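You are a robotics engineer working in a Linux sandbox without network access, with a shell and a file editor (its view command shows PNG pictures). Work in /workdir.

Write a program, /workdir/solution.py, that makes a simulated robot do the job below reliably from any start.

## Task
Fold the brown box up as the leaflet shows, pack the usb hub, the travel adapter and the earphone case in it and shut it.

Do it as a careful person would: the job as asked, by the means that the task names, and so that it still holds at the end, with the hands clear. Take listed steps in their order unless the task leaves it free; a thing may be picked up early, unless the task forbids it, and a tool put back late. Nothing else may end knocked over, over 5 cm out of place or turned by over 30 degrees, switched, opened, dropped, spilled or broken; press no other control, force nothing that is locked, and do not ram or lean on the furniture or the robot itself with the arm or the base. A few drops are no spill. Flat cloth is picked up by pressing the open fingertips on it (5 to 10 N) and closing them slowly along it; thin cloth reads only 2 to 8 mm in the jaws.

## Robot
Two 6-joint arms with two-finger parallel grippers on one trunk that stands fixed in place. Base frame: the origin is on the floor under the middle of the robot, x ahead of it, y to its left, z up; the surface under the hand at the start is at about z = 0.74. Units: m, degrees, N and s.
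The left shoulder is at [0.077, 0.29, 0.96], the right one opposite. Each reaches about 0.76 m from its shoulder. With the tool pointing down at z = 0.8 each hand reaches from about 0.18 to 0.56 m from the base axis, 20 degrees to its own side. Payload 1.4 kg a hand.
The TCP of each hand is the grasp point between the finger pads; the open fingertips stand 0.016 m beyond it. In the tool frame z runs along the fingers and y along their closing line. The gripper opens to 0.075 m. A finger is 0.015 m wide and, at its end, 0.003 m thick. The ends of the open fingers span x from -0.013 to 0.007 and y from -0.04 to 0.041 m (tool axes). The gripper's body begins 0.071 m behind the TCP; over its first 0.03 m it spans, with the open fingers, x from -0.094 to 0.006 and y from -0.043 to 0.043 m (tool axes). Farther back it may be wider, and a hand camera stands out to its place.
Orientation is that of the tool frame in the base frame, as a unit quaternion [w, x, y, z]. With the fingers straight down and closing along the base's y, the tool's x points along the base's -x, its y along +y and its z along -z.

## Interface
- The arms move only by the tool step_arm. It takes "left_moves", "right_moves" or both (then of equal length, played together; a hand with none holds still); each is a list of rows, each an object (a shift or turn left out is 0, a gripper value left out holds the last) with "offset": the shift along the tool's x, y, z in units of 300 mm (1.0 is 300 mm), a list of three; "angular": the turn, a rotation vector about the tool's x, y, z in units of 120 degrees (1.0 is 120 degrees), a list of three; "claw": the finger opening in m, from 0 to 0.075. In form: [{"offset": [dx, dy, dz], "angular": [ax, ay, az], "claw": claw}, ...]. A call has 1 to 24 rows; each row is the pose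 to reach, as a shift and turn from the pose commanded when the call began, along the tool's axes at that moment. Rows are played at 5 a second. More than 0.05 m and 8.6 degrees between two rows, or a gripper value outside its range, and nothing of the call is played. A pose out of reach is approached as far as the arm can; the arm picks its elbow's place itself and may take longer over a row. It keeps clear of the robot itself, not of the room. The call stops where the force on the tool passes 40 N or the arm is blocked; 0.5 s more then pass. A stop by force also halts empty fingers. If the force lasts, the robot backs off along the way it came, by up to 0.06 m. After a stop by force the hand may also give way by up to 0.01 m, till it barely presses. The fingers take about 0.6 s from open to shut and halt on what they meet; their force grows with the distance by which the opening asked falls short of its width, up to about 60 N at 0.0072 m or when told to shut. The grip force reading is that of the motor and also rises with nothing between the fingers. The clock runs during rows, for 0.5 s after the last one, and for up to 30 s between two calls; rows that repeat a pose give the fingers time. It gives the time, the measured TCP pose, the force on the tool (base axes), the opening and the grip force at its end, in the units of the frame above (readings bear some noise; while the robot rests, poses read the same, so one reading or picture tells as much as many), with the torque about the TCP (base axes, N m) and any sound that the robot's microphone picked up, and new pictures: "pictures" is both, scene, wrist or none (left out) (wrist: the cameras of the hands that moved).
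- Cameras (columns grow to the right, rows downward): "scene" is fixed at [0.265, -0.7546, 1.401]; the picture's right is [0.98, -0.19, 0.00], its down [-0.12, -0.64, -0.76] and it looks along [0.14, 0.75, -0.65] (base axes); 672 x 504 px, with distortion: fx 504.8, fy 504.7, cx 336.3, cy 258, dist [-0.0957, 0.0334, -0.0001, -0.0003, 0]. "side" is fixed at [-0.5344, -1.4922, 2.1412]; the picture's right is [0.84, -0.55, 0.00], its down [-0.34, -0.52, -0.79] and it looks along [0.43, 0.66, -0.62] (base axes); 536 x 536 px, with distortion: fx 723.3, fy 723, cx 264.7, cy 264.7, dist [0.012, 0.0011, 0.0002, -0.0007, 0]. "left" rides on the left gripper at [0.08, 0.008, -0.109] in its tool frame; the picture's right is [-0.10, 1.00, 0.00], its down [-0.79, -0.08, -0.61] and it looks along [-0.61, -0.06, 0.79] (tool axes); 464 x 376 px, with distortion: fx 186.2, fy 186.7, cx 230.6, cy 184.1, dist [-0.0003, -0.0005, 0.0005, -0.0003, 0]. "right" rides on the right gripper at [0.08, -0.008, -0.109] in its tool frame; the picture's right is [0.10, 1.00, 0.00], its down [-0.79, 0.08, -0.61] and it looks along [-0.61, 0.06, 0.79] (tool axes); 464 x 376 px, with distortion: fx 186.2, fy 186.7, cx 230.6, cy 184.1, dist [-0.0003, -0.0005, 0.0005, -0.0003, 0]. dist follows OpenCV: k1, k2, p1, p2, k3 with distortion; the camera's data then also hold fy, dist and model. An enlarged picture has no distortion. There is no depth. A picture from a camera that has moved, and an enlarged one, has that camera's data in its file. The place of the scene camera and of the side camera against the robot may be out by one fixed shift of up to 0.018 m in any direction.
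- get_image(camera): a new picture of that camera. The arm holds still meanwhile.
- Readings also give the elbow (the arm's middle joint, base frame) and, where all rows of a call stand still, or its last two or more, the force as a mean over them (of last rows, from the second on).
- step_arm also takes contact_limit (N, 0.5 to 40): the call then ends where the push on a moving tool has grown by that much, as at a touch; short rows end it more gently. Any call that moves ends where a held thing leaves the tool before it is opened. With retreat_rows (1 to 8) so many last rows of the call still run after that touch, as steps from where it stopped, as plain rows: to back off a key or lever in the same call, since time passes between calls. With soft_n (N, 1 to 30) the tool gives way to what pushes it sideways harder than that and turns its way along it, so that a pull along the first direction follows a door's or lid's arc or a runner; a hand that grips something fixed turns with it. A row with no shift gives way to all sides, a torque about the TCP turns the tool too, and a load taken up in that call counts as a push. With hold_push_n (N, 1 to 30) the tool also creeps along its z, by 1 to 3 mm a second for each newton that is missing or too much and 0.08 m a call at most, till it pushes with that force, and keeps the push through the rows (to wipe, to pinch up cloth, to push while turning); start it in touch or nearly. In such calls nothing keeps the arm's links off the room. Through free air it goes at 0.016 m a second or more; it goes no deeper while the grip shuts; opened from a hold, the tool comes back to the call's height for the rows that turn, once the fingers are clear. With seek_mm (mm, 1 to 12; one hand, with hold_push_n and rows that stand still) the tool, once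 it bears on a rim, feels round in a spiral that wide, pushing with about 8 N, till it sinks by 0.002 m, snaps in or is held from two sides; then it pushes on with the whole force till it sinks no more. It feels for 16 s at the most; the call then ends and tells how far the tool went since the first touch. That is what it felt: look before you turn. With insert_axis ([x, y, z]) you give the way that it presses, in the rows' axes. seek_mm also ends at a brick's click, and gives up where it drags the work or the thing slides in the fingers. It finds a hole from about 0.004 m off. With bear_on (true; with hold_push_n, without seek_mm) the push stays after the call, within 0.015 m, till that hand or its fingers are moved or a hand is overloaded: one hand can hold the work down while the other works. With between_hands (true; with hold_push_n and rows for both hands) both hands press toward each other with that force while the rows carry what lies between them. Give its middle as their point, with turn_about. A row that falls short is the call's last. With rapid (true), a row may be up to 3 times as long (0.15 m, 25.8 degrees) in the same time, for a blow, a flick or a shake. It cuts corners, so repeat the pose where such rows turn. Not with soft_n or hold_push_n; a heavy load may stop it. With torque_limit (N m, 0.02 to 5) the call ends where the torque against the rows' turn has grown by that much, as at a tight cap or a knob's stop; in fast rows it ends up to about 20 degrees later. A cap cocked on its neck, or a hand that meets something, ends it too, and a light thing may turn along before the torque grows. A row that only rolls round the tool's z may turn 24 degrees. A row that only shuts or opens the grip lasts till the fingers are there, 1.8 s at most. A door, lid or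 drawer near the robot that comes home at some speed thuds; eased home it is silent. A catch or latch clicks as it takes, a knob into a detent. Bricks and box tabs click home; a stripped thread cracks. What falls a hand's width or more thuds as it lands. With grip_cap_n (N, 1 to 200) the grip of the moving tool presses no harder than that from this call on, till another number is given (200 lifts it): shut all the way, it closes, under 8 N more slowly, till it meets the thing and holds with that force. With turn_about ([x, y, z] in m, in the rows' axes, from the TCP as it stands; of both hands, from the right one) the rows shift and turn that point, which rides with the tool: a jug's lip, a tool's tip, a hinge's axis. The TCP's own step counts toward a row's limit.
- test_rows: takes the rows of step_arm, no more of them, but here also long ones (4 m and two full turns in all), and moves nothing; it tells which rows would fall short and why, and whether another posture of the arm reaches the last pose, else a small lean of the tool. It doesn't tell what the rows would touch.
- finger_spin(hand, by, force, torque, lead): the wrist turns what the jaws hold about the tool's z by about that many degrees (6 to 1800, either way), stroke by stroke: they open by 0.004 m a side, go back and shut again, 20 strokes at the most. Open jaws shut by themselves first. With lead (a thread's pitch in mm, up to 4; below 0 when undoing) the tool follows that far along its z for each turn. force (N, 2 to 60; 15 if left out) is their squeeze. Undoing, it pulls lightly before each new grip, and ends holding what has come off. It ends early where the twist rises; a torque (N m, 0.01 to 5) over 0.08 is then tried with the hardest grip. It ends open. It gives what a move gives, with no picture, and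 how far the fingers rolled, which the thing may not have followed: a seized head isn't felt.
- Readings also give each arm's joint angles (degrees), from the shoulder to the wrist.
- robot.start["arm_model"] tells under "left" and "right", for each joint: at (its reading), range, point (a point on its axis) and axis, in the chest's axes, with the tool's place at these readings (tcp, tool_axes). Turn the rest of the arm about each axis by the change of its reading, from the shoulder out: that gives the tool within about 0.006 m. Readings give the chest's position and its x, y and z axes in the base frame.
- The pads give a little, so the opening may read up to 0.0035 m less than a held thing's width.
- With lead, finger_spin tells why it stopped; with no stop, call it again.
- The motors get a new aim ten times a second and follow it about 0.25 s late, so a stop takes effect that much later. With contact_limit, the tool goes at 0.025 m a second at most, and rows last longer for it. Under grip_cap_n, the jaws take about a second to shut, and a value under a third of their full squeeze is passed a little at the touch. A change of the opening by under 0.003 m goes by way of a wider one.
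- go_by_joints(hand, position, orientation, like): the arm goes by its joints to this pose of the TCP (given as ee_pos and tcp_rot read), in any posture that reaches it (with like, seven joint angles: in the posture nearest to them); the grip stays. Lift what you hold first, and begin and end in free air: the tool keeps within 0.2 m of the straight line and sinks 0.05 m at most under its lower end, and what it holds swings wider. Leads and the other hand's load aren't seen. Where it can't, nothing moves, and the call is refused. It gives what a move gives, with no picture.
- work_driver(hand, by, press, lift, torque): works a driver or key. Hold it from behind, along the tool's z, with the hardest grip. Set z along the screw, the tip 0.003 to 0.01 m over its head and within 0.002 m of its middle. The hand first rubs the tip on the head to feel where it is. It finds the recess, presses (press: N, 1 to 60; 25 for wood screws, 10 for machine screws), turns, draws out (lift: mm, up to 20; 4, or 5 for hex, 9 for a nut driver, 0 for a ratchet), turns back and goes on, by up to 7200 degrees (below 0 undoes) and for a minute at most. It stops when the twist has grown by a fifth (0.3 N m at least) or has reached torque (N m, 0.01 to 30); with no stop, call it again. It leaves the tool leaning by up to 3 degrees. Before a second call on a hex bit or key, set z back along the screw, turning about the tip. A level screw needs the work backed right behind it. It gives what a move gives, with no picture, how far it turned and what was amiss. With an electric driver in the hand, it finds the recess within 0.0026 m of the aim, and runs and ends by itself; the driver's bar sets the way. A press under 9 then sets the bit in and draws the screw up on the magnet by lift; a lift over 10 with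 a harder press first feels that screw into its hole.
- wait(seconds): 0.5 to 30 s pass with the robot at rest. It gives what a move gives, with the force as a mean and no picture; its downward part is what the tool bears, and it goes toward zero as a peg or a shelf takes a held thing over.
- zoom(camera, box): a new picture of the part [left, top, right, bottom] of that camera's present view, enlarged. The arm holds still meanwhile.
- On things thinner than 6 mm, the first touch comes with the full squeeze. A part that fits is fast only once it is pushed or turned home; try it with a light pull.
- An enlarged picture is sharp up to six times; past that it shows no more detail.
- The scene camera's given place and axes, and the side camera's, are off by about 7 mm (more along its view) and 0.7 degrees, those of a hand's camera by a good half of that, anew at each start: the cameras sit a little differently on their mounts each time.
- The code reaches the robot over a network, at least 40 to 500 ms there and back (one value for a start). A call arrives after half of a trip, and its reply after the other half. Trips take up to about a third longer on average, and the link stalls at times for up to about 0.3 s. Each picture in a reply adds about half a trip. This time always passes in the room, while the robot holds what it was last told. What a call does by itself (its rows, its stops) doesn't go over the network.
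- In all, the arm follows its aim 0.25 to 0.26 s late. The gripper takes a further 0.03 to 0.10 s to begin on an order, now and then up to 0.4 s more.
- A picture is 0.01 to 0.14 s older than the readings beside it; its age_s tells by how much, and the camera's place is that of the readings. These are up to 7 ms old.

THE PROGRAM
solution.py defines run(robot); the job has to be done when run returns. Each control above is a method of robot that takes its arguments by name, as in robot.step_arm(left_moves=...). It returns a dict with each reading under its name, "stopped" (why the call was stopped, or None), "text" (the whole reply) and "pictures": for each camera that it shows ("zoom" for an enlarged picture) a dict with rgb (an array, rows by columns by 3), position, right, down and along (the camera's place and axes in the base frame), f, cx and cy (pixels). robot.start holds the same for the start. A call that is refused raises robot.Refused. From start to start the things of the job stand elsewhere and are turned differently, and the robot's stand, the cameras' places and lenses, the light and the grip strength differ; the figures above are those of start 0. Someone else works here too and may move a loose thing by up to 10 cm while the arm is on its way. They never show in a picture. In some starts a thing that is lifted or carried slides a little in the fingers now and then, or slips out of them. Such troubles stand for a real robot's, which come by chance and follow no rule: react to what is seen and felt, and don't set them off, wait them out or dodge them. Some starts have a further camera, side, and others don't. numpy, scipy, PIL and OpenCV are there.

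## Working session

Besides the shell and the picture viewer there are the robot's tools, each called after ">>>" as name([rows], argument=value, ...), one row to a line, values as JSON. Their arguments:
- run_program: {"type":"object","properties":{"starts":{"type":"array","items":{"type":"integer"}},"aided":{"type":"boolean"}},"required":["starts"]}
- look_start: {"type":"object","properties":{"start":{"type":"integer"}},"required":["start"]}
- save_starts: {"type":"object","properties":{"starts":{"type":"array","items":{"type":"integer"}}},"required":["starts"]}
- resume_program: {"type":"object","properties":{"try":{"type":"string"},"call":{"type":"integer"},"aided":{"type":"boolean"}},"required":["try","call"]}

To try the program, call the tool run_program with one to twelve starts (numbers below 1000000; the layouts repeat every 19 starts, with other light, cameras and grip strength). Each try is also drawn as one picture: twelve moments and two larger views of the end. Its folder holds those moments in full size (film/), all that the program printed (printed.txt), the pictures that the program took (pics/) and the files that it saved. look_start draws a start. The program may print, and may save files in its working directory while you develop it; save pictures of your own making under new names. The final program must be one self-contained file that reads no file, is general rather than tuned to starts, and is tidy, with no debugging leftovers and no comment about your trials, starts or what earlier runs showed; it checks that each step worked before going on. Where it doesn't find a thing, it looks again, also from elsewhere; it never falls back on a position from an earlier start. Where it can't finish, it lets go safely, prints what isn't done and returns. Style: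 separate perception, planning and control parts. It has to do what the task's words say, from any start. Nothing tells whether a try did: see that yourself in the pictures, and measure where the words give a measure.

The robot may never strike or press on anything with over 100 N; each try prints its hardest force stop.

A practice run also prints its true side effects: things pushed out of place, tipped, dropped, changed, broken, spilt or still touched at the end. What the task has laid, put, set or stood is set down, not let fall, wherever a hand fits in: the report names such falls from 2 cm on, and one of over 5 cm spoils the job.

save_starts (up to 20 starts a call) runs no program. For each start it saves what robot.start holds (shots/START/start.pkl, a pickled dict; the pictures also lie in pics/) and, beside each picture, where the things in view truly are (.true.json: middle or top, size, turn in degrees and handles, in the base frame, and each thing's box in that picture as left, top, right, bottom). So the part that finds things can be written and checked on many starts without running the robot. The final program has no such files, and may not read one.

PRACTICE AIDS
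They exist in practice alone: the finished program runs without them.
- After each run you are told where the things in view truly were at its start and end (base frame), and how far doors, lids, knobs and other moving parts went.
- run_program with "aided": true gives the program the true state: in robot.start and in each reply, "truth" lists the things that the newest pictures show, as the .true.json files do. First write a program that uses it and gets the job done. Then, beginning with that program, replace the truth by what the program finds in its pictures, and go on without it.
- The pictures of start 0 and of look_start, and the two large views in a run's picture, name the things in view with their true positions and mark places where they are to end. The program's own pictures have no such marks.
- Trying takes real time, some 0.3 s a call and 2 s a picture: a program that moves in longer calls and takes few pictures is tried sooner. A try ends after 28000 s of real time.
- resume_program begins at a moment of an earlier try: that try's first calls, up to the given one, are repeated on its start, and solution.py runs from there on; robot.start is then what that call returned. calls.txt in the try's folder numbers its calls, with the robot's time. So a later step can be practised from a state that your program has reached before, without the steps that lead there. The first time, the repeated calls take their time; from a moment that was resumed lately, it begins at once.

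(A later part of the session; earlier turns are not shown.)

```bash
cd /workdir; cat src/d_plan.py src/e_arms.py
```

```text
# ---------------------------------------------------------------- planning

WORK_AREA = prism(both_halves([(150, 235), (150, -365)]), 0)[0]
PARKING_STRIP = prism(both_halves([(100, 345), (100, 235)]), 0)[0]
DRAWN_IN = vec(-0.035, 0, 0)
READY_TO_PACK = {"front wall": 90, "wall top": 77, "inner wall": 102, "back wall": 38, "lid": -3, "flap": 62,
                 **{end + " " + part: 90 for end in END.values() for part in ("side", "front ear", "back ear", "wing")}}
SLOTS = {"usb hub": (0, -36), "earphone case": (-31, 26), "travel adapter": (35, 26)}

Grasp = namedtuple("Grasp", "hand pose width opening")
Transfer = namedtuple("Transfer", "grasp goal foot")


def look_pose(hand, x, y, z, yaw, lean):
    """A fingertip pose of the left hand, or its mirror image for the right one."""
    return Pose(vec(x, SIDE[hand] * y, z), rz(SIDE[hand] * yaw) @ ry(-lean) @ DOWN)


SURVEY = [{h: look_pose(h, *view) for h, view in zip(HANDS, pair)} for pair in [
    ((0.30, 0.17, 0.95, 0, 0), (0.30, 0.17, 0.95, 0, 0)), ((0.43, 0.32, 0.92, 20, 22), (0.40, 0.03, 0.90, -70, 12)),
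    ((0.43, 0.20, 0.91, 0, 25), (0.45, 0.12, 0.90, -15, 25)), ((0.45, 0.06, 0.90, -25, 25), (0.44, 0.28, 0.91, 0, 25)),
    ((0.38, 0.06, 0.89, -80, 12), (0.40, 0.36, 0.92, 30, 15)), ((0.38, 0.17, 0.89, 60, 0), (0.36, 0.20, 0.89, -110, 0)),
    ((0.32, 0.20, 0.89, -120, 0), (0.38, 0.17, 0.89, 60, 0))]]

# Places (box frame), leans about x and turns of both hands that are like those of the folding.
WORK_VIEWS = [(((100, 70, 75), 0, -90), ((90, -260, 75), 30, 90)), (((-50, 50, 75), -22, -90), ((-50, -250, 75), 0, 90)),
              (((85, 50, 75), -38, -90), ((0, -310, 70), 5, 0)), (((0, 60, 80), -50, 0), ((0, -230, 85), 45, 0)),
              (((0, 200, 75), -30, 0), ((85, -50, 75), 38, 90)), (((0, 160, 70), 0, 0), ((-30, -70, 80), 35, 90)),
              (((70, 120, 75), -20, 60), ((70, -120, 75), 20, -60)), (((-40, 110, 75), -25, 60), ((-40, -110, 75), 25, -60))]


def heading(R):
    """The turn of a tool about the upright, in degrees from the one that has its camera toward the robot."""
    M = R @ DOWN
    return np.degrees(np.arctan2(M[1, 0] - M[0, 1], M[0, 0] + M[1, 1]))


def between(a, b, step=0.03):
    """Poses from a to b. The wrist turns the way that it can: never through the backward heading."""
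    turn = heading(b.R) - heading(a.R)
    level = Pose(b.p, rz(-turn) @ b.R)
    n = 1 + int(max(np.linalg.norm(b.p - a.p) / step, abs(turn) / 7, a.gap(level)[1] / 7))
    return [Pose(a.toward(level, t).p, rz(turn * t) @ a.toward(level, t).R) for t in np.linspace(0, 1, n + 1)]


@cache
def gripper_points(opening):
    """Points on the outside of the hand, from the middle of the fingertips."""
    points = []
    for back in (0, 7, 14, 21, 28, 36, 45, 55, 70):
        low, high = np.interp(back, (0, 30, 42, 55), (-6.5, -38, -62, -104)), np.interp(back, (0, 55), (6.5, 11))
        thick = np.interp(back, (0, 15, 30, 50, 55), (2, 6, 10, 20, 26))
        points += [(x, k * (opening * 500 + y), -back) for x in np.linspace(low, high, int((high - low) / 9) + 2)
                   for y in (0, thick) for k in (-1, 1)]
    points += [(x, y, -83) for x in range(-100, 11, 10) for y in range(-50, 51, 10)]
    points += [(x, y, -back) for x, back in ((35, 112), (50, 112), (65, 110), (80, 108), (95, 108), (110, 120))
               for y in (-24, -8, 8, 24)]
    points += [(38 * np.cos(a), 38 * np.sin(a), -back) for a in np.arange(0, 6.2, 0.4) for back in (120, 160, 200, 250)]
    return np.array(points) * MM


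class Relief:
    """How high the things on the table stand, each taken to be wider by a margin."""

    def __init__(self, table, box, items, margin):
        self.table, heights = table, table.heights.copy()
        for name, pose in box.poses().items():
            if name:
                skin = pose(PANELS[name].skin)
                np.maximum.at(heights, table.cells(skin), (skin[:, 2] - TABLE_Z).astype(np.float32))
        for item in items:
            heights = np.maximum(heights, table.cover([item.block]) * np.float32(item.foot + item.size[2] * MM))
        size = 2 * round(margin / table.CELL) + 1
        self.heights = cv2.dilate(heights, cv2.getStructuringElement(cv2.MORPH_ELLIPSE, (size, size)))

    def room(self, points):
        return (points[:, 2] - TABLE_Z - self.heights[self.table.cells(points)]).min()

    def over(self, poses, points, gap):
        """These poses of a body, raised to one arch that keeps its points this far over everything."""
        need = np.array([pose.p[2] + max(0, gap - self.room(pose(points))) for pose in poses])
        need = np.max([need, np.r_[need[1:], 0], np.r_[0, need[:-1]]], 0)
        arch = np.minimum(np.maximum.accumulate(need), np.maximum.accumulate(need[::-1])[::-1])
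        return [Pose(np.r_[pose.p[:2], z], pose.R) for pose, z in zip(poses, arch)]


def choose_station(table):
    """Where to fold the box: square to the robot, with room for the hands and, beside it, for the items."""
    def cost(y):
        taken = [(table.cover([on_table(0.395, y, 0)(area)]) > table.free).sum() for area in (WORK_AREA, PARKING_STRIP)]
        return abs(y - 0.05) + 3e-4 * taken[0] + 5e-5 * taken[1]
    return vec(0.395, min(np.arange(0.02, 0.101, 0.005), key=cost), 0)


def keep_clear(table, box, station):
    """The part of the table that the blank passes over on its way to the station, and that the work there takes."""
    goal = np.r_[station + DRAWN_IN, box.state[3:]]
    swept = table.cover([s for t in np.linspace(0, 1, 12) for s in box.solids(box.state + (goal - box.state) * t)])
    return cv2.dilate(swept, np.ones((9, 9))) | table.cover([on_table(*station)(WORK_AREA)])


def is_packed(item, box):
    corners = box.frame.inv()(item.block)
    return np.abs(corners[:, :2]).max() < 0.074 and np.abs(corners[:, :2].mean(0)).max() < 0.055


def carry(item, move, relief):
    """The fingertips' way with the item, as low as what stands between allows."""
    points = np.vstack([gripper_points(move.grasp.width), move.grasp.pose.inv()(item.sole)])
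    ends = [frame * move.grasp.pose for frame in (item.frame, on_table(*move.goal, move.foot))]
    return relief.over(between(*ends, 0.02), points, 0.013) + ends[1:]


class Planner:
    """Chooses grasps, and places to put the items."""

    def __init__(self, models, table, items, station):
        self.models, self.table, self.items, self.ready = models, table, items, Box(*station)
        for crease, angle in READY_TO_PACK.items():
            self.ready.expect(crease, angle, 1)

    def outward(self, hand, point):
        return np.r_[point[:2] - self.models[hand].points[0][:2], 0]

    def leaning(self, hand, *points):
        """The tool down, leaning as far as it must to get at these points."""
        out = max((self.outward(hand, p) for p in points), key=np.linalg.norm)
        lean = np.clip((np.linalg.norm(out) - 0.42) / 0.25, 0, 0.7)
        return rot(cross(unit(out), UP) * lean) @ DOWN

    def view(self, point, swing=0):
        """A hand and its pose to look at a point from, straight on or swung round it."""
        hand = "left" if point[1] > 0 else "right"
        out = self.outward(hand, point)
        way = rz(swing) @ unit(out)
        spot = np.r_[point[:2], TABLE_Z + 0.13] - 0.05 * way
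        spot[:2] = np.clip(spot[:2], (0.3, -0.45), (0.5, 0.42))
        R = self.leaning(hand, spot + 0.04 * way) @ DOWN @ rz(np.degrees(np.arctan2(way[1], way[0]))) @ DOWN
        return hand, Pose(spot, R)

    def fits(self, hand, pose, points, relief):
        if np.linalg.norm(self.outward(hand, pose(vec(0, 0, -0.25)))) > 0.5:
            return False
        points, model = pose(points), self.models[hand]
        return (points[:, 0].min() > 0.19 and relief.room(points) > 0 and model.reaches(pose)
                and model.reaches(pose.shifted(0.05 * UP), 0.05))

    def grasps(self, item, relief, askew, hands):
        """The ways to take the item as it lies, the best ones first. Askew ones turn it as the jaws shut."""
        ways = [(lean / 20 + abs(twist) / 5 + abs(roll) / 3 + (gap < 20) + (turn % 180 > 0), turn, lean, twist, roll, gap)
                for turn in ((0, 90, 180, 270) if item.size[0] < 55 else (0, 180)) for lean in (0, 10, 18, 25, 32, 39, 46)
                for twist in ((0, -12, 12, -24, 24) if askew else (0,)) for roll in ((0, -9, 9) if askew else (0,))
                for gap in (26, 17)]
        for _, turn, lean, twist, roll, gap in sorted(ways):
            width = item.size[0 if turn % 180 else 1]
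            opening = min(75, width + gap + abs(twist))
            R = rz(turn + twist) @ ry(-lean) @ rx(roll) @ DOWN
            height = 4.5 + 6.5 * abs(R[2, 0]) + opening / 2 * abs(R[2, 1])
            pose = Pose((item.size[2] / 2 * UP + R[:, 2] * (height - item.size[2] / 2) / R[2, 2]) * MM, R)
            points = gripper_points(opening * MM)
            for hand in sorted(hands, key=lambda h: np.linalg.norm(self.outward(h, item.state))):
                if self.fits(hand, item.frame * pose, points, relief):
                    yield Grasp(hand, pose, width * MM, opening * MM)

    def transfers(self, item, box, goals, foot, askew=True, highest=0.11):
        """The grasps and goals (a function of the hand) that go together, the best ones first."""
        others = [i for i in self.items if i is not item]
        whole, without, wide = (Relief(self.table, box, things, margin)
                                for things, margin in ((self.items, 0.005), (others, 0.005), (others, 0.01)))
        goals, tried = {h: goals(h) for h in HANDS}, {h: 0 for h in HANDS}
        for grasp in self.grasps(item, whole, askew, [h for h in HANDS if len(goals[h])]):
            hand, points = grasp.hand, gripper_points(grasp.width + 0.012)
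            tried[hand] += 1
            fitting = (g for g in goals[hand] if self.fits(hand, on_table(*g, foot) * grasp.pose, points, without))
            for goal in islice(fitting, 3 if tried[hand] < 16 else 0):
                move = Transfer(grasp, goal, foot)
                if all(p.p[2] < TABLE_Z + highest and self.models[hand].reaches(p, 0.05)
                       for p in carry(item, move, wide)[::2]):
                    yield move

    def first(self, item, moves, then):
        """The first of some moves after which there is a next one."""
        state, foot = item.state, item.foot
        for move in islice(moves, 10):
            item.state, item.foot = move.goal, move.foot
            onward = then()
            item.state, item.foot = state, foot
            if onward:
                return move
        return None

    def packing(self, item, box, highest=0.11):
        """A move of the item into the box: to its slot, or where there is room if that is taken."""
        relief = Relief(self.table, box, [i for i in self.items if i is not item], 0.005)
        spots = sorted(((x, y) for x in range(-43, 44, 4) for y in range(-42, 43, 4)),
                       key=lambda s: np.linalg.norm(vec(*s) - SLOTS[item.name]))
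        for near in (spots[:13], spots[::3]):
            goals = [np.r_[box.frame(vec(x, y, 0) * MM)[:2], box.state[2] + turn] for x, y in near
                     for turn in (0, 180, 90, 270)[:4 if item.size[0] < 55 or len(near) > 13 else 2]]
            goals = [g for g in goals if relief.room(on_table(*g, 0.005)(item.sole)) > 0
                     and np.abs(box.frame.inv()(on_table(*g)(item.sole))).max() < 0.0665]
            if goals:
                return next(self.transfers(item, box, lambda hand: goals, 0.003, False, highest), None)
        return None

    def bare_places(self, item, blocked, least_y):
        """For each hand, the places for the item on the bare table outside the blocked part, the handiest first."""
        table = self.table
        taken = blocked | cv2.dilate(table.cover([i.block for i in self.items if i is not item]), np.ones((21, 21)))
        room = cv2.distanceTransform((table.free > taken).view(np.uint8), cv2.DIST_L2, 3) * table.CELL
        places = np.array([(x, y, 0) for x in np.arange(0.27, 0.63, 0.01) for y in np.arange(least_y, 0.5, 0.01)])
        places = places[room[table.cells(places)] > 0.02]
        turns = range(0, 360, 20)
        spots = np.vstack([places + (0, 0, turn) for turn in turns])
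        slack = np.concatenate([room[table.cells(places[:, None] + item.sole @ rz(turn).T)].min(1) for turn in turns])
        spots, slack = spots[slack > 0.006], slack[slack > 0.006]

        def goals(hand):
            out = spots[:, :2] - self.models[hand].points[0][:2]
            far = np.linalg.norm(out, axis=1)
            across = np.abs(np.sin(np.radians(spots[:, 2]) - np.arctan2(out[:, 1], out[:, 0])))
            cost = (np.maximum(far - 0.44, 0) + np.maximum(0.3 - far, 0) - 3 * np.minimum(slack, 0.02) + 0.05 * across
                    + 0.1 * np.linalg.norm(spots[:, :2] - item.state[:2], axis=1))
            order = np.argsort(cost)
            order = order[far[order] < 0.56]
            return spots[np.r_[order[:40], order[40:1200:13]]]
        return goals

    def stowing(self, item, box, blocked):
        """A move of the item to a place beyond the front wall, from where the way into the box is short and low."""
        moves = self.transfers(item, box, self.bare_places(item, blocked, 0.1), 0.0)
        return self.first(item, moves, lambda: self.packing(item, self.ready))

    def handing_over(self, item, box, blocked):
        """A move of the item to a place between the hands, from where it can be stowed."""
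        relief = Relief(self.table, box, [i for i in self.items if i is not item], 0.02)
        spots = [vec(x, y, turn) for x in np.arange(0.36, 0.53, 0.02) for y in np.arange(-0.1, 0.13, 0.02)
                 for turn in (0, 180, 90, 270)]
        spots = [s for s in spots if relief.room(on_table(*s, 0.005)(item.sole)) > 0
                 and np.abs(box.frame.inv()(on_table(*s).p)).max() > 0.08]
        spots.sort(key=lambda s: max(np.linalg.norm(self.outward(h, s)) for h in HANDS) + abs(s[0] - 0.46))
        if not len(self.bare_places(item, blocked, 0.1)("left")):
            return None
        moves = self.transfers(item, box, lambda hand: spots, 0.003)
        return self.first(item, moves, lambda: self.stowing(item, box, blocked))

    def clearing(self, item, box, blocked):
        """A move of the item to any place outside the blocked part."""
        return next(self.transfers(item, box, self.bare_places(item, blocked, -0.5), 0.0), None)


class Crease:
    """A crease in the box frame (mm): a point of it, the way out along its flat panel, that panel's length and width."""

    def __init__(self, name, point, out, length, width, normal=UP):
        self.name, self.point, self.out, self.normal = name, vec(*point), vec(*out), vec(*normal)
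        self.length, self.width, self.axis = length, width, cross(out, normal)

    def turn(self, angle):
        return rot(self.axis * np.radians(angle))

    def along(self, angle):
        return self.turn(angle) @ self.out

    def face(self, angle):
        return self.turn(angle) @ self.normal

    def moment(self, angle):
        return crease_moment(self.width, angle)


def crease_moment(width, angle):
    """What a crease of this width takes (N mm) to be folded to this angle; past the first degrees it yields."""
    return 1.1 * width * np.radians(np.interp(angle, (0, 8, 21, 45, 90, 137, 180), (0, 8, 15, 27, 46, 60, 70)))


KEPT = 0.64


def overfold(angle):
    """How far a crease has to be folded to spring back to this angle."""
    return 13 + angle / KEPT


def lid_point(wall, lid, along, depth=0, x=0):
    """A point of the lid, or that far off its inner face, at these angles of back wall and lid (box frame, mm)."""
    w, t = np.radians([wall, wall + lid])
    return vec(x, -86.5 - 51 * np.cos(w) - along * np.cos(t) + depth * np.sin(t),
               1.5 + 51 * np.sin(w) + along * np.sin(t) + depth * np.cos(t))
# ---------------------------------------------------------------- control

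FREE = np.zeros(6)


def wrench(force, lever=(0, 0, 0)):
    """A force that acts at a lever from the middle of the fingertips."""
    return np.r_[force, cross(lever, force)]


class Trouble(Exception):
    """A step did not work."""


class Arms:
    """Moves both arms along paths of true fingertip poses, making up for the joints' friction."""

    LAG_UP = np.radians([0.60, 1.40, 1.10, 1.35, 1.35, 1.02])
    LAG_DOWN = np.radians([0.65, 1.70, 1.25, 1.45, 1.25, 1.02])
    PLAY = np.radians(0.15)
    STIFFNESS = vec(80, 80, 80, 10, 10, 10)

    def __init__(self, robot):
        self.robot, self.reply, self.clicks = robot, robot.start, 0
        chest = np.round(robot.start["chest position"], 3)
        self.model = {h: ArmModel(robot.start["arm_model"][h], chest) for h in HANDS}
        self.command = {h: self.motors(h) for h in HANDS}
        self.goal = dict(self.command)
        self.force = {h: FREE for h in HANDS}

    def motors(self, hand):
        r, m = self.reply, self.model[hand]
        read = Pose(r[hand + "_ee_pos"], from_quat(r[hand + "_tcp_rot"]))
        return m.solve(read, np.radians(np.array(r[hand + "_joint angles"])[JOINTS]), m.read_tcp)[0]

    def links(self, hand):
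        """The joints' angles behind the gears' play."""
        q = self.motors(hand)
        return q - self.PLAY * np.clip((self.command[hand] - q) / (0.6 * self.LAG_UP), -1, 1)

    def tip(self, hand):
        return self.model[hand].tip(self.links(hand))

    def aim(self, hand):
        return self.model[hand].tip(self.goal[hand])

    def width(self, hand):
        return self.reply[hand + "_width"]

    def take(self, reply):
        self.reply = reply
        self.clicks += sum(line.count("click") for line in reply["text"].split("\n") if line.startswith("heard"))
        return reply

    def anchor(self):
        """Make the commanded poses known ones: those at which the hands stand."""
        for _ in range(3):
            stops = []
            for h in HANDS:
                q = self.motors(h)
                tcp = self.model[h].read_tcp(q)
                self.command[h], self.goal[h], self.force[h] = q, q, FREE
                try:
                    reply = self.robot.go_by_joints(hand=h, position=tcp.p.tolist(), orientation=to_quat(tcp.R))
                except self.robot.Refused:
                    continue
                stops.append(self.take(reply)["stopped"])
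            if not any(stops):
                return

    def strain(self, hand, q, force):
        """How far the command has to lead the joints for the fingertips to exert this force and torque."""
        tcp, points, axes = self.model[hand].chain(q)
        return (np.cross(axes, tcp(TIP.p) - points) @ force[:3] + axes @ force[3:]) / self.STIFFNESS

    def commands(self, hand, path, forces, touching):
        at = self.goal[hand] if touching else self.links(hand)
        load = self.strain(hand, self.goal[hand], self.force[hand])
        command, out = self.command[hand] - load, []
        for q, force in zip(path, forces):
            moves = np.abs(q - at) > np.radians(0.12)
            lag = np.where(q > at, self.LAG_UP, -self.LAG_DOWN)
            if not out:
                out.append(np.where(moves, at + 0.85 * lag, command) + load)
            command, at = np.where(moves, q + lag, command), np.where(moves, q, at)
            out.append(command + self.strain(hand, q, force))
        return out

    def spaced(self, targets):
        """Rows that lead from the present command through these ones, in steps that the arms accept."""
        rows = [{h: self.command[h] for h in targets[0]}]
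        for b in targets:
            a = rows[-1]
            gaps = [self.model[h].read_tcp(a[h]).gap(self.model[h].read_tcp(b[h])) for h in b]
            n = int(max(max(d / 0.044, t / 7.8) for d, t in gaps)) + 1
            rows += [{h: a[h] + (b[h] - a[h]) * (k + 1) / n for h in b} for k in range(n)]
        return rows[1:]

    def send(self, targets, claw=None, carrying=False, **options):
        """Send joint commands as rows. A stop makes both hands forget their command, so both are set anew."""
        claw, rows = claw or {}, self.spaced(targets)
        while rows:
            part, moves = rows[:24], {}
            for h in part[0]:
                back = self.model[h].read_tcp(self.command[h]).inv()
                steps = [back * self.model[h].read_tcp(row[h]) for row in part]
                moves[h + "_moves"] = [{"offset": (s.p / 0.3).tolist(),
                                        "angular": (np.degrees(rotvec(s.R)) / 120).tolist(),
                                        **({"claw": claw[h]} if h in claw else {})} for s in steps]
            reply = self.take(self.robot.step_arm(**moves, **options))
            self.command.update(part[-1])
            if not reply["stopped"] and "out of reach" not in reply["text"]:
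                rows = rows[24:]
                continue
            before, goal, force = dict(self.command), dict(self.goal), dict(self.force)
            self.anchor()
            if carrying or "left the tool" not in (reply["stopped"] or ""):
                raise Trouble(reply["stopped"] or "a pose is out of reach")
            row = re.search(r"row (\d+)", reply["stopped"] + reply["text"])
            rest = rows[min(int(row[1]) if row else len(part), len(rows)) - 1:]
            rows, self.goal, self.force = self.spaced([{**before, **r} for r in rest]), goal, force

    def play(self, paths, forces, rest=1, touching=(), **options):
        """Run joint paths, one row a point."""
        todo = {h: self.commands(h, path, forces[h], h in touching or self.force[h].any()) for h, path in paths.items()}
        self.send([{h: c[min(i, len(c) - 1)] for h, c in todo.items()}
                   for i in range(max(map(len, todo.values())) + rest)], **options)
        for h in paths:
            self.goal[h], self.force[h] = paths[h][-1], forces[h][-1]

    def follow(self, ways, step=0.02, turn=6.0, slack=0.005, **options):
        """Move fingertips through lists of poses, each alone or with the force to exert there.

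        The lists of two hands are played in step."""
        ways = {h: [p if isinstance(p, tuple) else (p, FREE) for p in (w if isinstance(w, list) else [w])]
                for h, w in ways.items()}
        count = max(map(len, ways.values()))
        ways = {h: [(self.aim(h), self.force[h])] + w + [w[-1]] * (count - len(w)) for h, w in ways.items()}
        paths, forces = {h: [self.goal[h]] for h in ways}, {h: [] for h in ways}
        for i in range(count):
            legs = {h: w[i] + w[i + 1] for h, w in ways.items()}
            n = 1 + int(max(max(a.gap(b)[0] / step, a.gap(b)[1] / turn, np.linalg.norm(g - f) / 3)
                            for a, f, b, g in legs.values()))
            for h, (a, f, b, g) in legs.items():
                for t in np.arange(1, n + 1) / n:
                    q, miss = self.model[h].solve(a.toward(b, t), paths[h][-1], margin=0.05)
                    if miss > slack:
                        raise Trouble("a pose is out of the %s arm's reach" % h)
                    paths[h].append(q)
                    forces[h].append(f + (g - f) * t)
        self.play({h: p[1:] for h, p in paths.items()}, forces, **options)

    def settle(self, hand, within=0.0012, tries=3, **options):
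        """Take out what friction has left of the last free move."""
        for _ in range(tries):
            if self.tip(hand).gap(self.aim(hand))[0] < within:
                return
            miss = np.clip(self.goal[hand] - self.links(hand), -0.02, 0.02)
            lag = np.where(miss > 0, self.LAG_UP, -self.LAG_DOWN)
            ahead = self.command[hand] - self.links(hand)
            command = np.where(ahead * np.sign(miss) > 0.6 * np.abs(lag), self.command[hand] + miss,
                               self.goal[hand] + 0.9 * lag)
            command = np.where(np.abs(miss) > np.radians(0.12), command, self.command[hand])
            self.send([{hand: (self.command[hand] + command) / 2}, {hand: command}, {hand: command}], **options)

    def grip(self, hand, width, rows=4, **options):
        self.send([{hand: self.command[hand]}] * rows, claw={hand: width}, **options)

    def wait(self, seconds):
        self.take(self.robot.wait(seconds=seconds))
```

```bash
cd /workdir; cat src/f_work.py src/h_job.py
```

```text
class Worker:
    """Looks at the things and moves them about. Places in the box frame are in mm."""

    def __init__(self, robot):
        self.robot, self.arms, self.table = robot, Arms(robot), TableMap()
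        self.items, self.box, self.station, self.planner = [Item(*spec) for spec in ITEMS], None, None, None
        self.calibration = Calibration(self.arms.model)
        for hand, model in self.arms.model.items():
            shot = robot.start["pictures"][hand]
            camera = Pose(shot["position"], nearest_rotation(np.c_[shot["right"], shot["down"], shot["along"]]))
            model.mount = model.read_tcp(self.arms.motors(hand)).inv() * camera

    # free moves

    def pose(self, point, R):
        return self.box.frame * Pose(vec(*point) * MM, R)

    def push(self, force, lever=(0, 0, 0)):
        R = self.box.frame.R
        return wrench(R @ vec(*force), R @ vec(*lever) * MM)

    def finger(self, hand, toward=(0, 0, 0)):
        """Where the fingertips are, or the one on that side."""
        tip = self.box.frame.inv() * self.arms.tip(hand)
        return tip.p / MM + tip.R[:, 1] * np.sign(tip.R[:, 1] @ toward) * self.arms.width(hand) * 500

    def route(self, hand, goal, claw):
        relief = Relief(self.table, self.box, self.items, 0.015)
        points = gripper_points(max(claw, self.arms.width(hand)))
        return relief.over(between(self.arms.aim(hand), goal, 0.036), points, 0.022)

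    def travel(self, goals, claw=0.0):
        """Take hands straight up, over all that is in the way, and down to their goals."""
        arms, ways = self.arms, {h: self.route(h, goal, claw) for h, goal in goals.items()}
        low = {h: arms.aim(h) for h in goals if ways[h][0].p[2] > arms.aim(h).p[2] + 0.012}
        if low:
            arms.follow({h: [p, p.shifted(0.006 * UP), ways[h][0]] for h, p in low.items()}, 0.03, slack=0.02, rest=0)
        arms.follow({h: way[1:] for h, way in ways.items()}, 0.042, 7.5, slack=0.03, rest=2,
                    claw={h: claw for h in goals}, grip_cap_n=200)
        high = {h: goal for h, goal in goals.items() if arms.aim(h).gap(goal)[0] > 0.001}
        if high:
            arms.follow(high, rest=2)

    def stand_by(self, *hands):
        """Take these hands out of the other's way."""
        goals = {h: look_pose(h, 0.3, 0.3, 0.93, 0, 0) for h in hands}
        goals = {h: goal for h, goal in goals.items() if self.arms.aim(h).gap(goal)[0] > 0.02}
        if goals:
            self.travel(goals)

    def let_go(self):
        """Stop pressing, open the jaws a little and lift both hands clear."""
        arms = self.arms
        arms.anchor()
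        for hand in HANDS:
            if arms.width(hand) > 0.001 and arms.reply[hand + "_gripper_force"] > 2:
                arms.grip(hand, min(0.075, arms.width(hand) + 0.014), grip_cap_n=200)
            tip = arms.aim(hand)
            if tip.p[2] < TABLE_Z + 0.12:
                arms.follow({hand: tip.shifted(-0.03 * tip.R[:, 2])}, slack=0.03)
        if self.planner:
            for hand in HANDS:
                self.stand_by(hand)

    def hold(self, hand, point, R, force=18):
        """Pin the card down with the shut fingers."""
        point = vec(*point)
        self.travel({hand: self.pose(point + 9 * UP, R)})
        self.arms.follow({hand: [self.pose(point, R), (self.pose(point - UP, R), self.push(-force * UP))]}, 0.005)

    # looking

    def picture(self, hand):
        shot = self.robot.get_image(camera=hand)["pictures"][hand]
        return Picture(shot, hand, self.arms.links(hand), self.arms.width(hand), self.arms.model[hand])

    def floor(self, x, y):
        """The height that a thing at this place stands on."""
        poses, spot = self.box.poses(), self.table.cells(vec(x, y))
        flat = [poses[n](p.corners) for n, p in PANELS.items() if poses[n].R[2, 2] > 0.99]
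        return 0.003 * self.table.cover(flat)[spot]

    def survey(self):
        """Look the table over: learn the arms' errors, and where the blank, the items and the bare table are."""
        self.arms.anchor()
        pictures, place = [], None
        for offset in (vec(0, 0, 0), vec(-0.03, 0, 0.03), vec(0, 0, -0.03)):
            fresh = []
            for views in SURVEY:
                self.arms.follow({h: between(self.arms.aim(h), view.shifted(offset), 0.04)[1:] for h, view in views.items()},
                                 0.042, 7.5, slack=0.03, claw={h: 0.0 for h in HANDS}, rest=3)
                fresh += [self.picture(h) for h in HANDS]
            pictures, place = fresh, self.calibration.learn(fresh)
            if place is not None:
                self.box = Box(*place)
                if all([find_item(item, pictures, self.floor) for item in self.items]):
                    break
        else:
            raise Trouble("the blank or an item isn't to be seen")
        for picture in pictures:
            self.table.add(picture, [self.box] + self.items)
        self.table.finish([self.box] + self.items)
        self.station = choose_station(self.table)
        self.planner = Planner(self.arms.model, self.table, self.items, self.station)

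    def refine(self):
        """Learn the arms' errors once more, in postures like those of the work."""
        pictures = []
        for views in WORK_VIEWS:
            self.travel({h: self.pose(p, rx(lean) @ rz(turn) @ DOWN) for h, (p, lean, turn) in zip(HANDS, views)})
            pictures += [self.picture(h) for h in HANDS]
        place = self.calibration.learn(pictures, self.box.state[:3])
        if place is not None:
            self.box = Box(*place)

    def look(self, hand):
        """Measure the box from where this hand is, or failing that from higher up."""
        self.box.loosen(0.006, 2.0)
        if track_box(self.box, self.picture(hand)):
            return
        start, claw = self.arms.aim(hand), round(self.arms.width(hand), 3)
        for height in (0.16, 0.21):
            self.travel({hand: look_pose(hand, 0.37, 0.2, TABLE_Z + height, -50, 8)})
            if track_box(self.box, self.picture(hand)):
                self.travel({hand: start}, max(claw, 0.0))
                return self.box.loosen(0.002, 1.0)
        raise Trouble("the box isn't to be seen")

    def look_from(self, hand, point, R, claw=0.0):
        self.travel({hand: self.pose(point, R)}, claw)
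        self.look(hand)

    def find(self, item):
        """Look for an item round where it was last, then all over the table."""
        views = [self.planner.view(item.state, swing) for swing in (0, 50, -50)]
        views += [(h, pair[h]) for pair in SURVEY[:5] for h in HANDS]
        pictures = []
        for hand, pose in views:
            self.stand_by(OTHER[hand])
            self.travel({hand: pose})
            pictures = pictures[-2:] + [self.picture(hand)]
            if len(pictures) > 1 and find_item(item, pictures, self.floor):
                return
        raise Trouble("the %s isn't to be seen" % item.name)

    # moving things

    def move_item(self, item, move):
        """Carry out a transfer. Wherever the item is afterwards, it has been seen there."""
        arms, (hand, grasp, width, opening) = self.arms, move.grasp
        self.stand_by(OTHER[hand])
        planned = item.frame
        self.travel({hand: (planned * grasp).shifted(0.05 * UP)}, opening)
        if not confirm_item(item, [self.picture(hand)]):
            return self.find(item)
        shift, turn = planned.gap(item.frame)
        if shift > 0.01 or turn > 15:
            return
        try:
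            arms.follow({hand: [(item.frame * grasp).shifted(0.035 * UP), item.frame * grasp]}, 0.012)
            arms.settle(hand, 0.002, 2)
            arms.grip(hand, 0.0, rows=7, grip_cap_n=30)
            if not width - 0.007 < arms.width(hand) < width + 0.011:
                raise Trouble("the grasp missed")
            way = carry(item, move, Relief(self.table, self.box, [i for i in self.items if i is not item], 0.01))
            above = way[-1].shifted(0.012 * UP)
            arms.follow({hand: way[:-1] + [above]}, 0.022, 7.5, slack=0.01, carrying=True)
            arms.settle(hand, 0.002, 1, carrying=True)
            arms.follow({hand: [way[-1], (way[-1].shifted(-0.001 * UP), wrench(-1.5 * UP))]}, 0.005, carrying=True)
            item.state, item.foot = move.goal, self.floor(*move.goal[:2])
            arms.grip(hand, min(0.075, arms.width(hand) + 0.013), grip_cap_n=200)
            arms.follow({hand: [way[-1], way[-1].shifted(0.055 * UP)]}, slack=0.01, rest=2)
            if confirm_item(item, [self.picture(hand)]):
                return
        except Trouble:
            item.state = np.r_[arms.tip(hand).p[:2], item.state[2]]
            self.let_go()
        self.find(item)

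    def drag(self, goal):
        """Two fingertips, pressed on the card, take the box along to the goal."""
        arms, start, down = self.arms, self.box.state[:3].copy(), 9
        frames = [on_table(*(start + (goal - start) * t)) for t in np.linspace(0, 1, 5)]
        lines = {"left": (10,) if self.box.angle("front wall") > 20 else (10, 60, 110), "right": (-180, -220, -270)}
        tracks, R = {}, {}
        for h in HANDS:
            tracks[h] = min(([f(vec(0, y, 2) * MM) for f in frames] for y in lines[h]),
                            key=lambda track: max(np.linalg.norm(self.planner.outward(h, p)) for p in track))
            R[h] = self.planner.leaning(h, *tracks[h])
        self.travel({h: Pose(tracks[h][0] + 0.01 * UP, R[h]) for h in HANDS})
        arms.follow({h: [Pose(tracks[h][0] + MM * UP, R[h]), (Pose(tracks[h][0], R[h]), wrench(-down * UP))]
                     for h in HANDS}, 0.005)
        ways = {}
        for h, track in tracks.items():
            off, way = (arms.tip(h).p - track[0]) * (1, 1, 0), track[-1] - track[0]
            pull = wrench(0.55 * down * way / max(0.01, np.linalg.norm(way)) - down * UP)
            ways[h] = [(Pose(p + off, R[h]), pull) for p in track] + [(Pose(track[-1] + off, R[h]), wrench(-down * UP))]
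        arms.follow(ways, 0.012)
        self.box.state[:3] = goal
        self.box.loosen(0.008, 3.0)
        lifted = {h: Pose(arms.tip(h).p, R[h]) for h in HANDS}
        arms.follow({h: [p, p.shifted(0.085 * UP)] for h, p in lifted.items()}, slack=0.02, rest=2)
        self.look("left")

    def place_box(self, goal, within=(0.01, 0.015, 4)):
        """See that the box lies at the goal, give or take so much."""
        for _ in range(5):
            if (np.abs(self.box.state[:3] - goal) < within).all():
                return
            self.drag(goal)
        raise Trouble("the box can't be put straight")
# ---------------------------------------------------------------- the job

class Job(Folder):
    """The steps of the leaflet and the packing; each is checked, and tried again if it hasn't worked."""

    def attempt(self, action, tries=3):
        for left in range(tries - 1, -1, -1):
            try:
                return action()
            except Trouble:
                if not left:
                    raise
                self.let_go()

    def stow_items(self):
        """Put the items out of the blank's way and, as far as there is room, where they are handy for the packing."""
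        plan = self.planner
        for _ in range(16):
            blocked = keep_clear(self.table, self.box, self.station)
            in_way = [i for i in self.items if (self.table.cover([i.block]) & blocked).any()]
            todo = in_way + [i for i in self.items if i not in in_way and not plan.packing(i, plan.ready)]
            moves = ((item, way(item, self.box, blocked)) for way, items in
                     ((plan.stowing, todo), (plan.handing_over, todo), (plan.clearing, in_way)) for item in items)
            item, move = next((pair for pair in moves if pair[1]), (None, None))
            if not move:
                break
            self.move_item(item, move)
        if in_way:
            raise Trouble("the %s can't be put aside" % in_way[0].name)

    def make_room(self):
        """Clear the place where the box is to be folded, and draw the blank there."""
        self.stow_items()
        self.stand_by("right")
        self.look_from("left", (0, 60, 110), self.planner.leaning("left", self.box.frame(vec(0, 0.06, 0))))
        self.place_box(self.station + DRAWN_IN)
        self.stow_items()

    def start_inner_wall(self):
        """Lift the end of the front wall off the table, for a finger to get under it later."""
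        self.prise("left", Crease("inner wall", (0, 144.5, 1.5), (0, 1, 0), 47.8, 156), DOWN, 11)

    def raise_side(self, k):
        crease = Crease(END[k] + " side", (k * 81.5, 40, 1.5), (k, 0, 0), 50, 167)
        self.place_box(self.station + DRAWN_IN * (k > 0))
        self.prise("left", crease, rz(-90) @ DOWN, 17, 3 if k < 0 else -1)
        for end in ("front", "back"):
            self.box.expect("%s %s ear" % (END[k], end), -5, 4)
        self.fold("left", crease, ry(8 * k) @ rx(-22) @ rz(-90) @ DOWN, 84.5,
                  ((-k * 50, -55, 3), rx(35) @ rz(90 + 20 * k) @ DOWN), (k * 25, 45, 85))

    def fold_ear(self, k, hand):
        name = "%s %s ear" % (END[k], "front" if hand == "left" else "back")
        self.stand_by(*HANDS)
        self.clamp(OTHER[hand], k)
        self.swing_ear(hand, k, name, 143 if hand == "left" else 153)
        self.arms.follow({OTHER[hand]: self.arms.aim(OTHER[hand])}, rest=0)
        self.arms.grip(OTHER[hand], 0.03, rows=3, grip_cap_n=200)
        self.stand_by(OTHER[hand])
        self.look_from(hand, (k * 10, SIDE[hand] * 70, 90), rx(-15 * SIDE[hand]) @ rz(-60 * SIDE[hand]) @ DOWN)
        if self.box.angle(name) < 50:
            raise Trouble("the %s isn't folded in" % name)
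        self.box.expect(name, 87, 3)

    def lock_front(self):
        self.place_box(self.station, (0.014, 0.02, 5))
        self.stand_by("right")
        self.look_from("left", (0, 170, 80), rx(-25) @ DOWN)
        self.arms.clicks = 0
        self.roll_wall()
        self.click_wall()
        for name in ("front wall", "wall top", "inner wall"):
            self.box.expect(name, READY_TO_PACK[name], 3 if self.arms.clicks else 20)
        self.box.loosen(0.008, 2.0)
        self.look("left")
        if not self.arms.clicks:
            raise Trouble("the tabs haven't clicked")

    def fold_lid_part(self, k):
        """The near wing, the flap or the far wing."""
        self.place_box(self.station, (0.012, 0.02, 5))
        holder = ((0, -190, 3), rx(-42) @ DOWN, 20)
        if k:
            crease = Crease(END[k] + " wing", (k * 77.2, -250, 1.5), (k, 0, 0), 41.6, 147)
            self.prise("right", crease, rz(90) @ DOWN, 17, 3 if k < 0 else -1)
            crease.point[1] = -260
            self.fold("right", crease, ry(8 * k) @ rx(30) @ rz(90) @ DOWN, 87, holder, (k * 30, -270, 80))
        else:
            crease = Crease("flap", (0, -300.7, 1.5), (0, -1, 0), 40.3, 143)
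            self.prise("right", crease, DOWN, 17)
            self.fold("right", crease, rx(10) @ DOWN, 56, holder, (0, -275, 80))

    def raise_back_wall(self):
        self.stand_by("left")
        self.place_box(self.station, (0.012, 0.02, 5))
        self.raise_back()
        self.box.expect("back wall", READY_TO_PACK["back wall"], 14)
        self.box.expect("lid", READY_TO_PACK["lid"], 4)
        self.stand_by("right")
        self.look_from("left", (0, 10, 150), rx(-30) @ rz(-80) @ DOWN)
        if self.box.angle("back wall") < 22:
            raise Trouble("the back wall hasn't come up")

    def pack(self):
        plan = self.planner
        for _ in range(14):
            todo = [i for i in self.items if not is_packed(i, self.box)]
            if not todo:
                return
            blocked = cv2.dilate(self.table.cover(self.box.solids()), np.ones((33, 33)))
            ways = (plan.packing, partial(plan.packing, highest=0.2), partial(plan.stowing, blocked=blocked),
                    partial(plan.clearing, blocked=blocked))
            moves = ((item, way(item, self.box)) for way in ways for item in todo)
            item, move = next((pair for pair in moves if pair[1]), (None, None))
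            if not move:
                raise Trouble("there is no way to take the " + todo[0].name)
            self.move_item(item, move)
        raise Trouble("the items don't stay in the box")

    def shut(self):
        self.stand_by(*HANDS)
        self.close_lid()
        for name, angle, doubt in (("back wall", 88, 4), ("lid", 88, 20), ("flap", 86, 4)):
            self.box.expect(name, angle, doubt)
        self.arms.wait(3)
        self.stand_by("right")
        self.look_from("left", (0, 60, 170), rx(-20) @ rz(-60) @ DOWN)
        if self.box.angle("lid") < 83:
            self.box.expect("flap", READY_TO_PACK["flap"], 15)
            raise Trouble("the lid doesn't stay shut")

    def steps(self):
        steps = [("find the things", self.survey), ("make room", self.make_room), ("measure the blank", self.refine),
                 ("start the inner wall", self.start_inner_wall)]
        steps += [("raise the %s side" % END[k], partial(self.raise_side, k)) for k in (1, -1)]
        steps += [("fold in a %s ear" % END[k], partial(self.fold_ear, k, h)) for k in (1, -1) for h in HANDS]
        steps += [("lock the front wall", self.lock_front)]
        steps += [("fold the " + (END[k] + " wing" if k else "flap"), partial(self.fold_lid_part, k)) for k in (-1, 1, 0)]
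        return steps + [("raise the back wall", self.raise_back_wall), ("pack the items", self.pack),
                        ("shut the lid", self.shut), ("take the hands away", partial(self.stand_by, *HANDS))]


def run(robot):
    job = Job(robot)
    steps = job.steps()
    for i, (_, step) in enumerate(steps):
        try:
            job.attempt(step)
        except (Trouble, robot.Refused) as trouble:
            print("Not done: %s (%s)." % (", ".join(name for name, _ in steps[i:]), trouble))
            with suppress(Trouble, robot.Refused):
                job.let_go()
            return
    print("The box is folded, packed and shut.")
```

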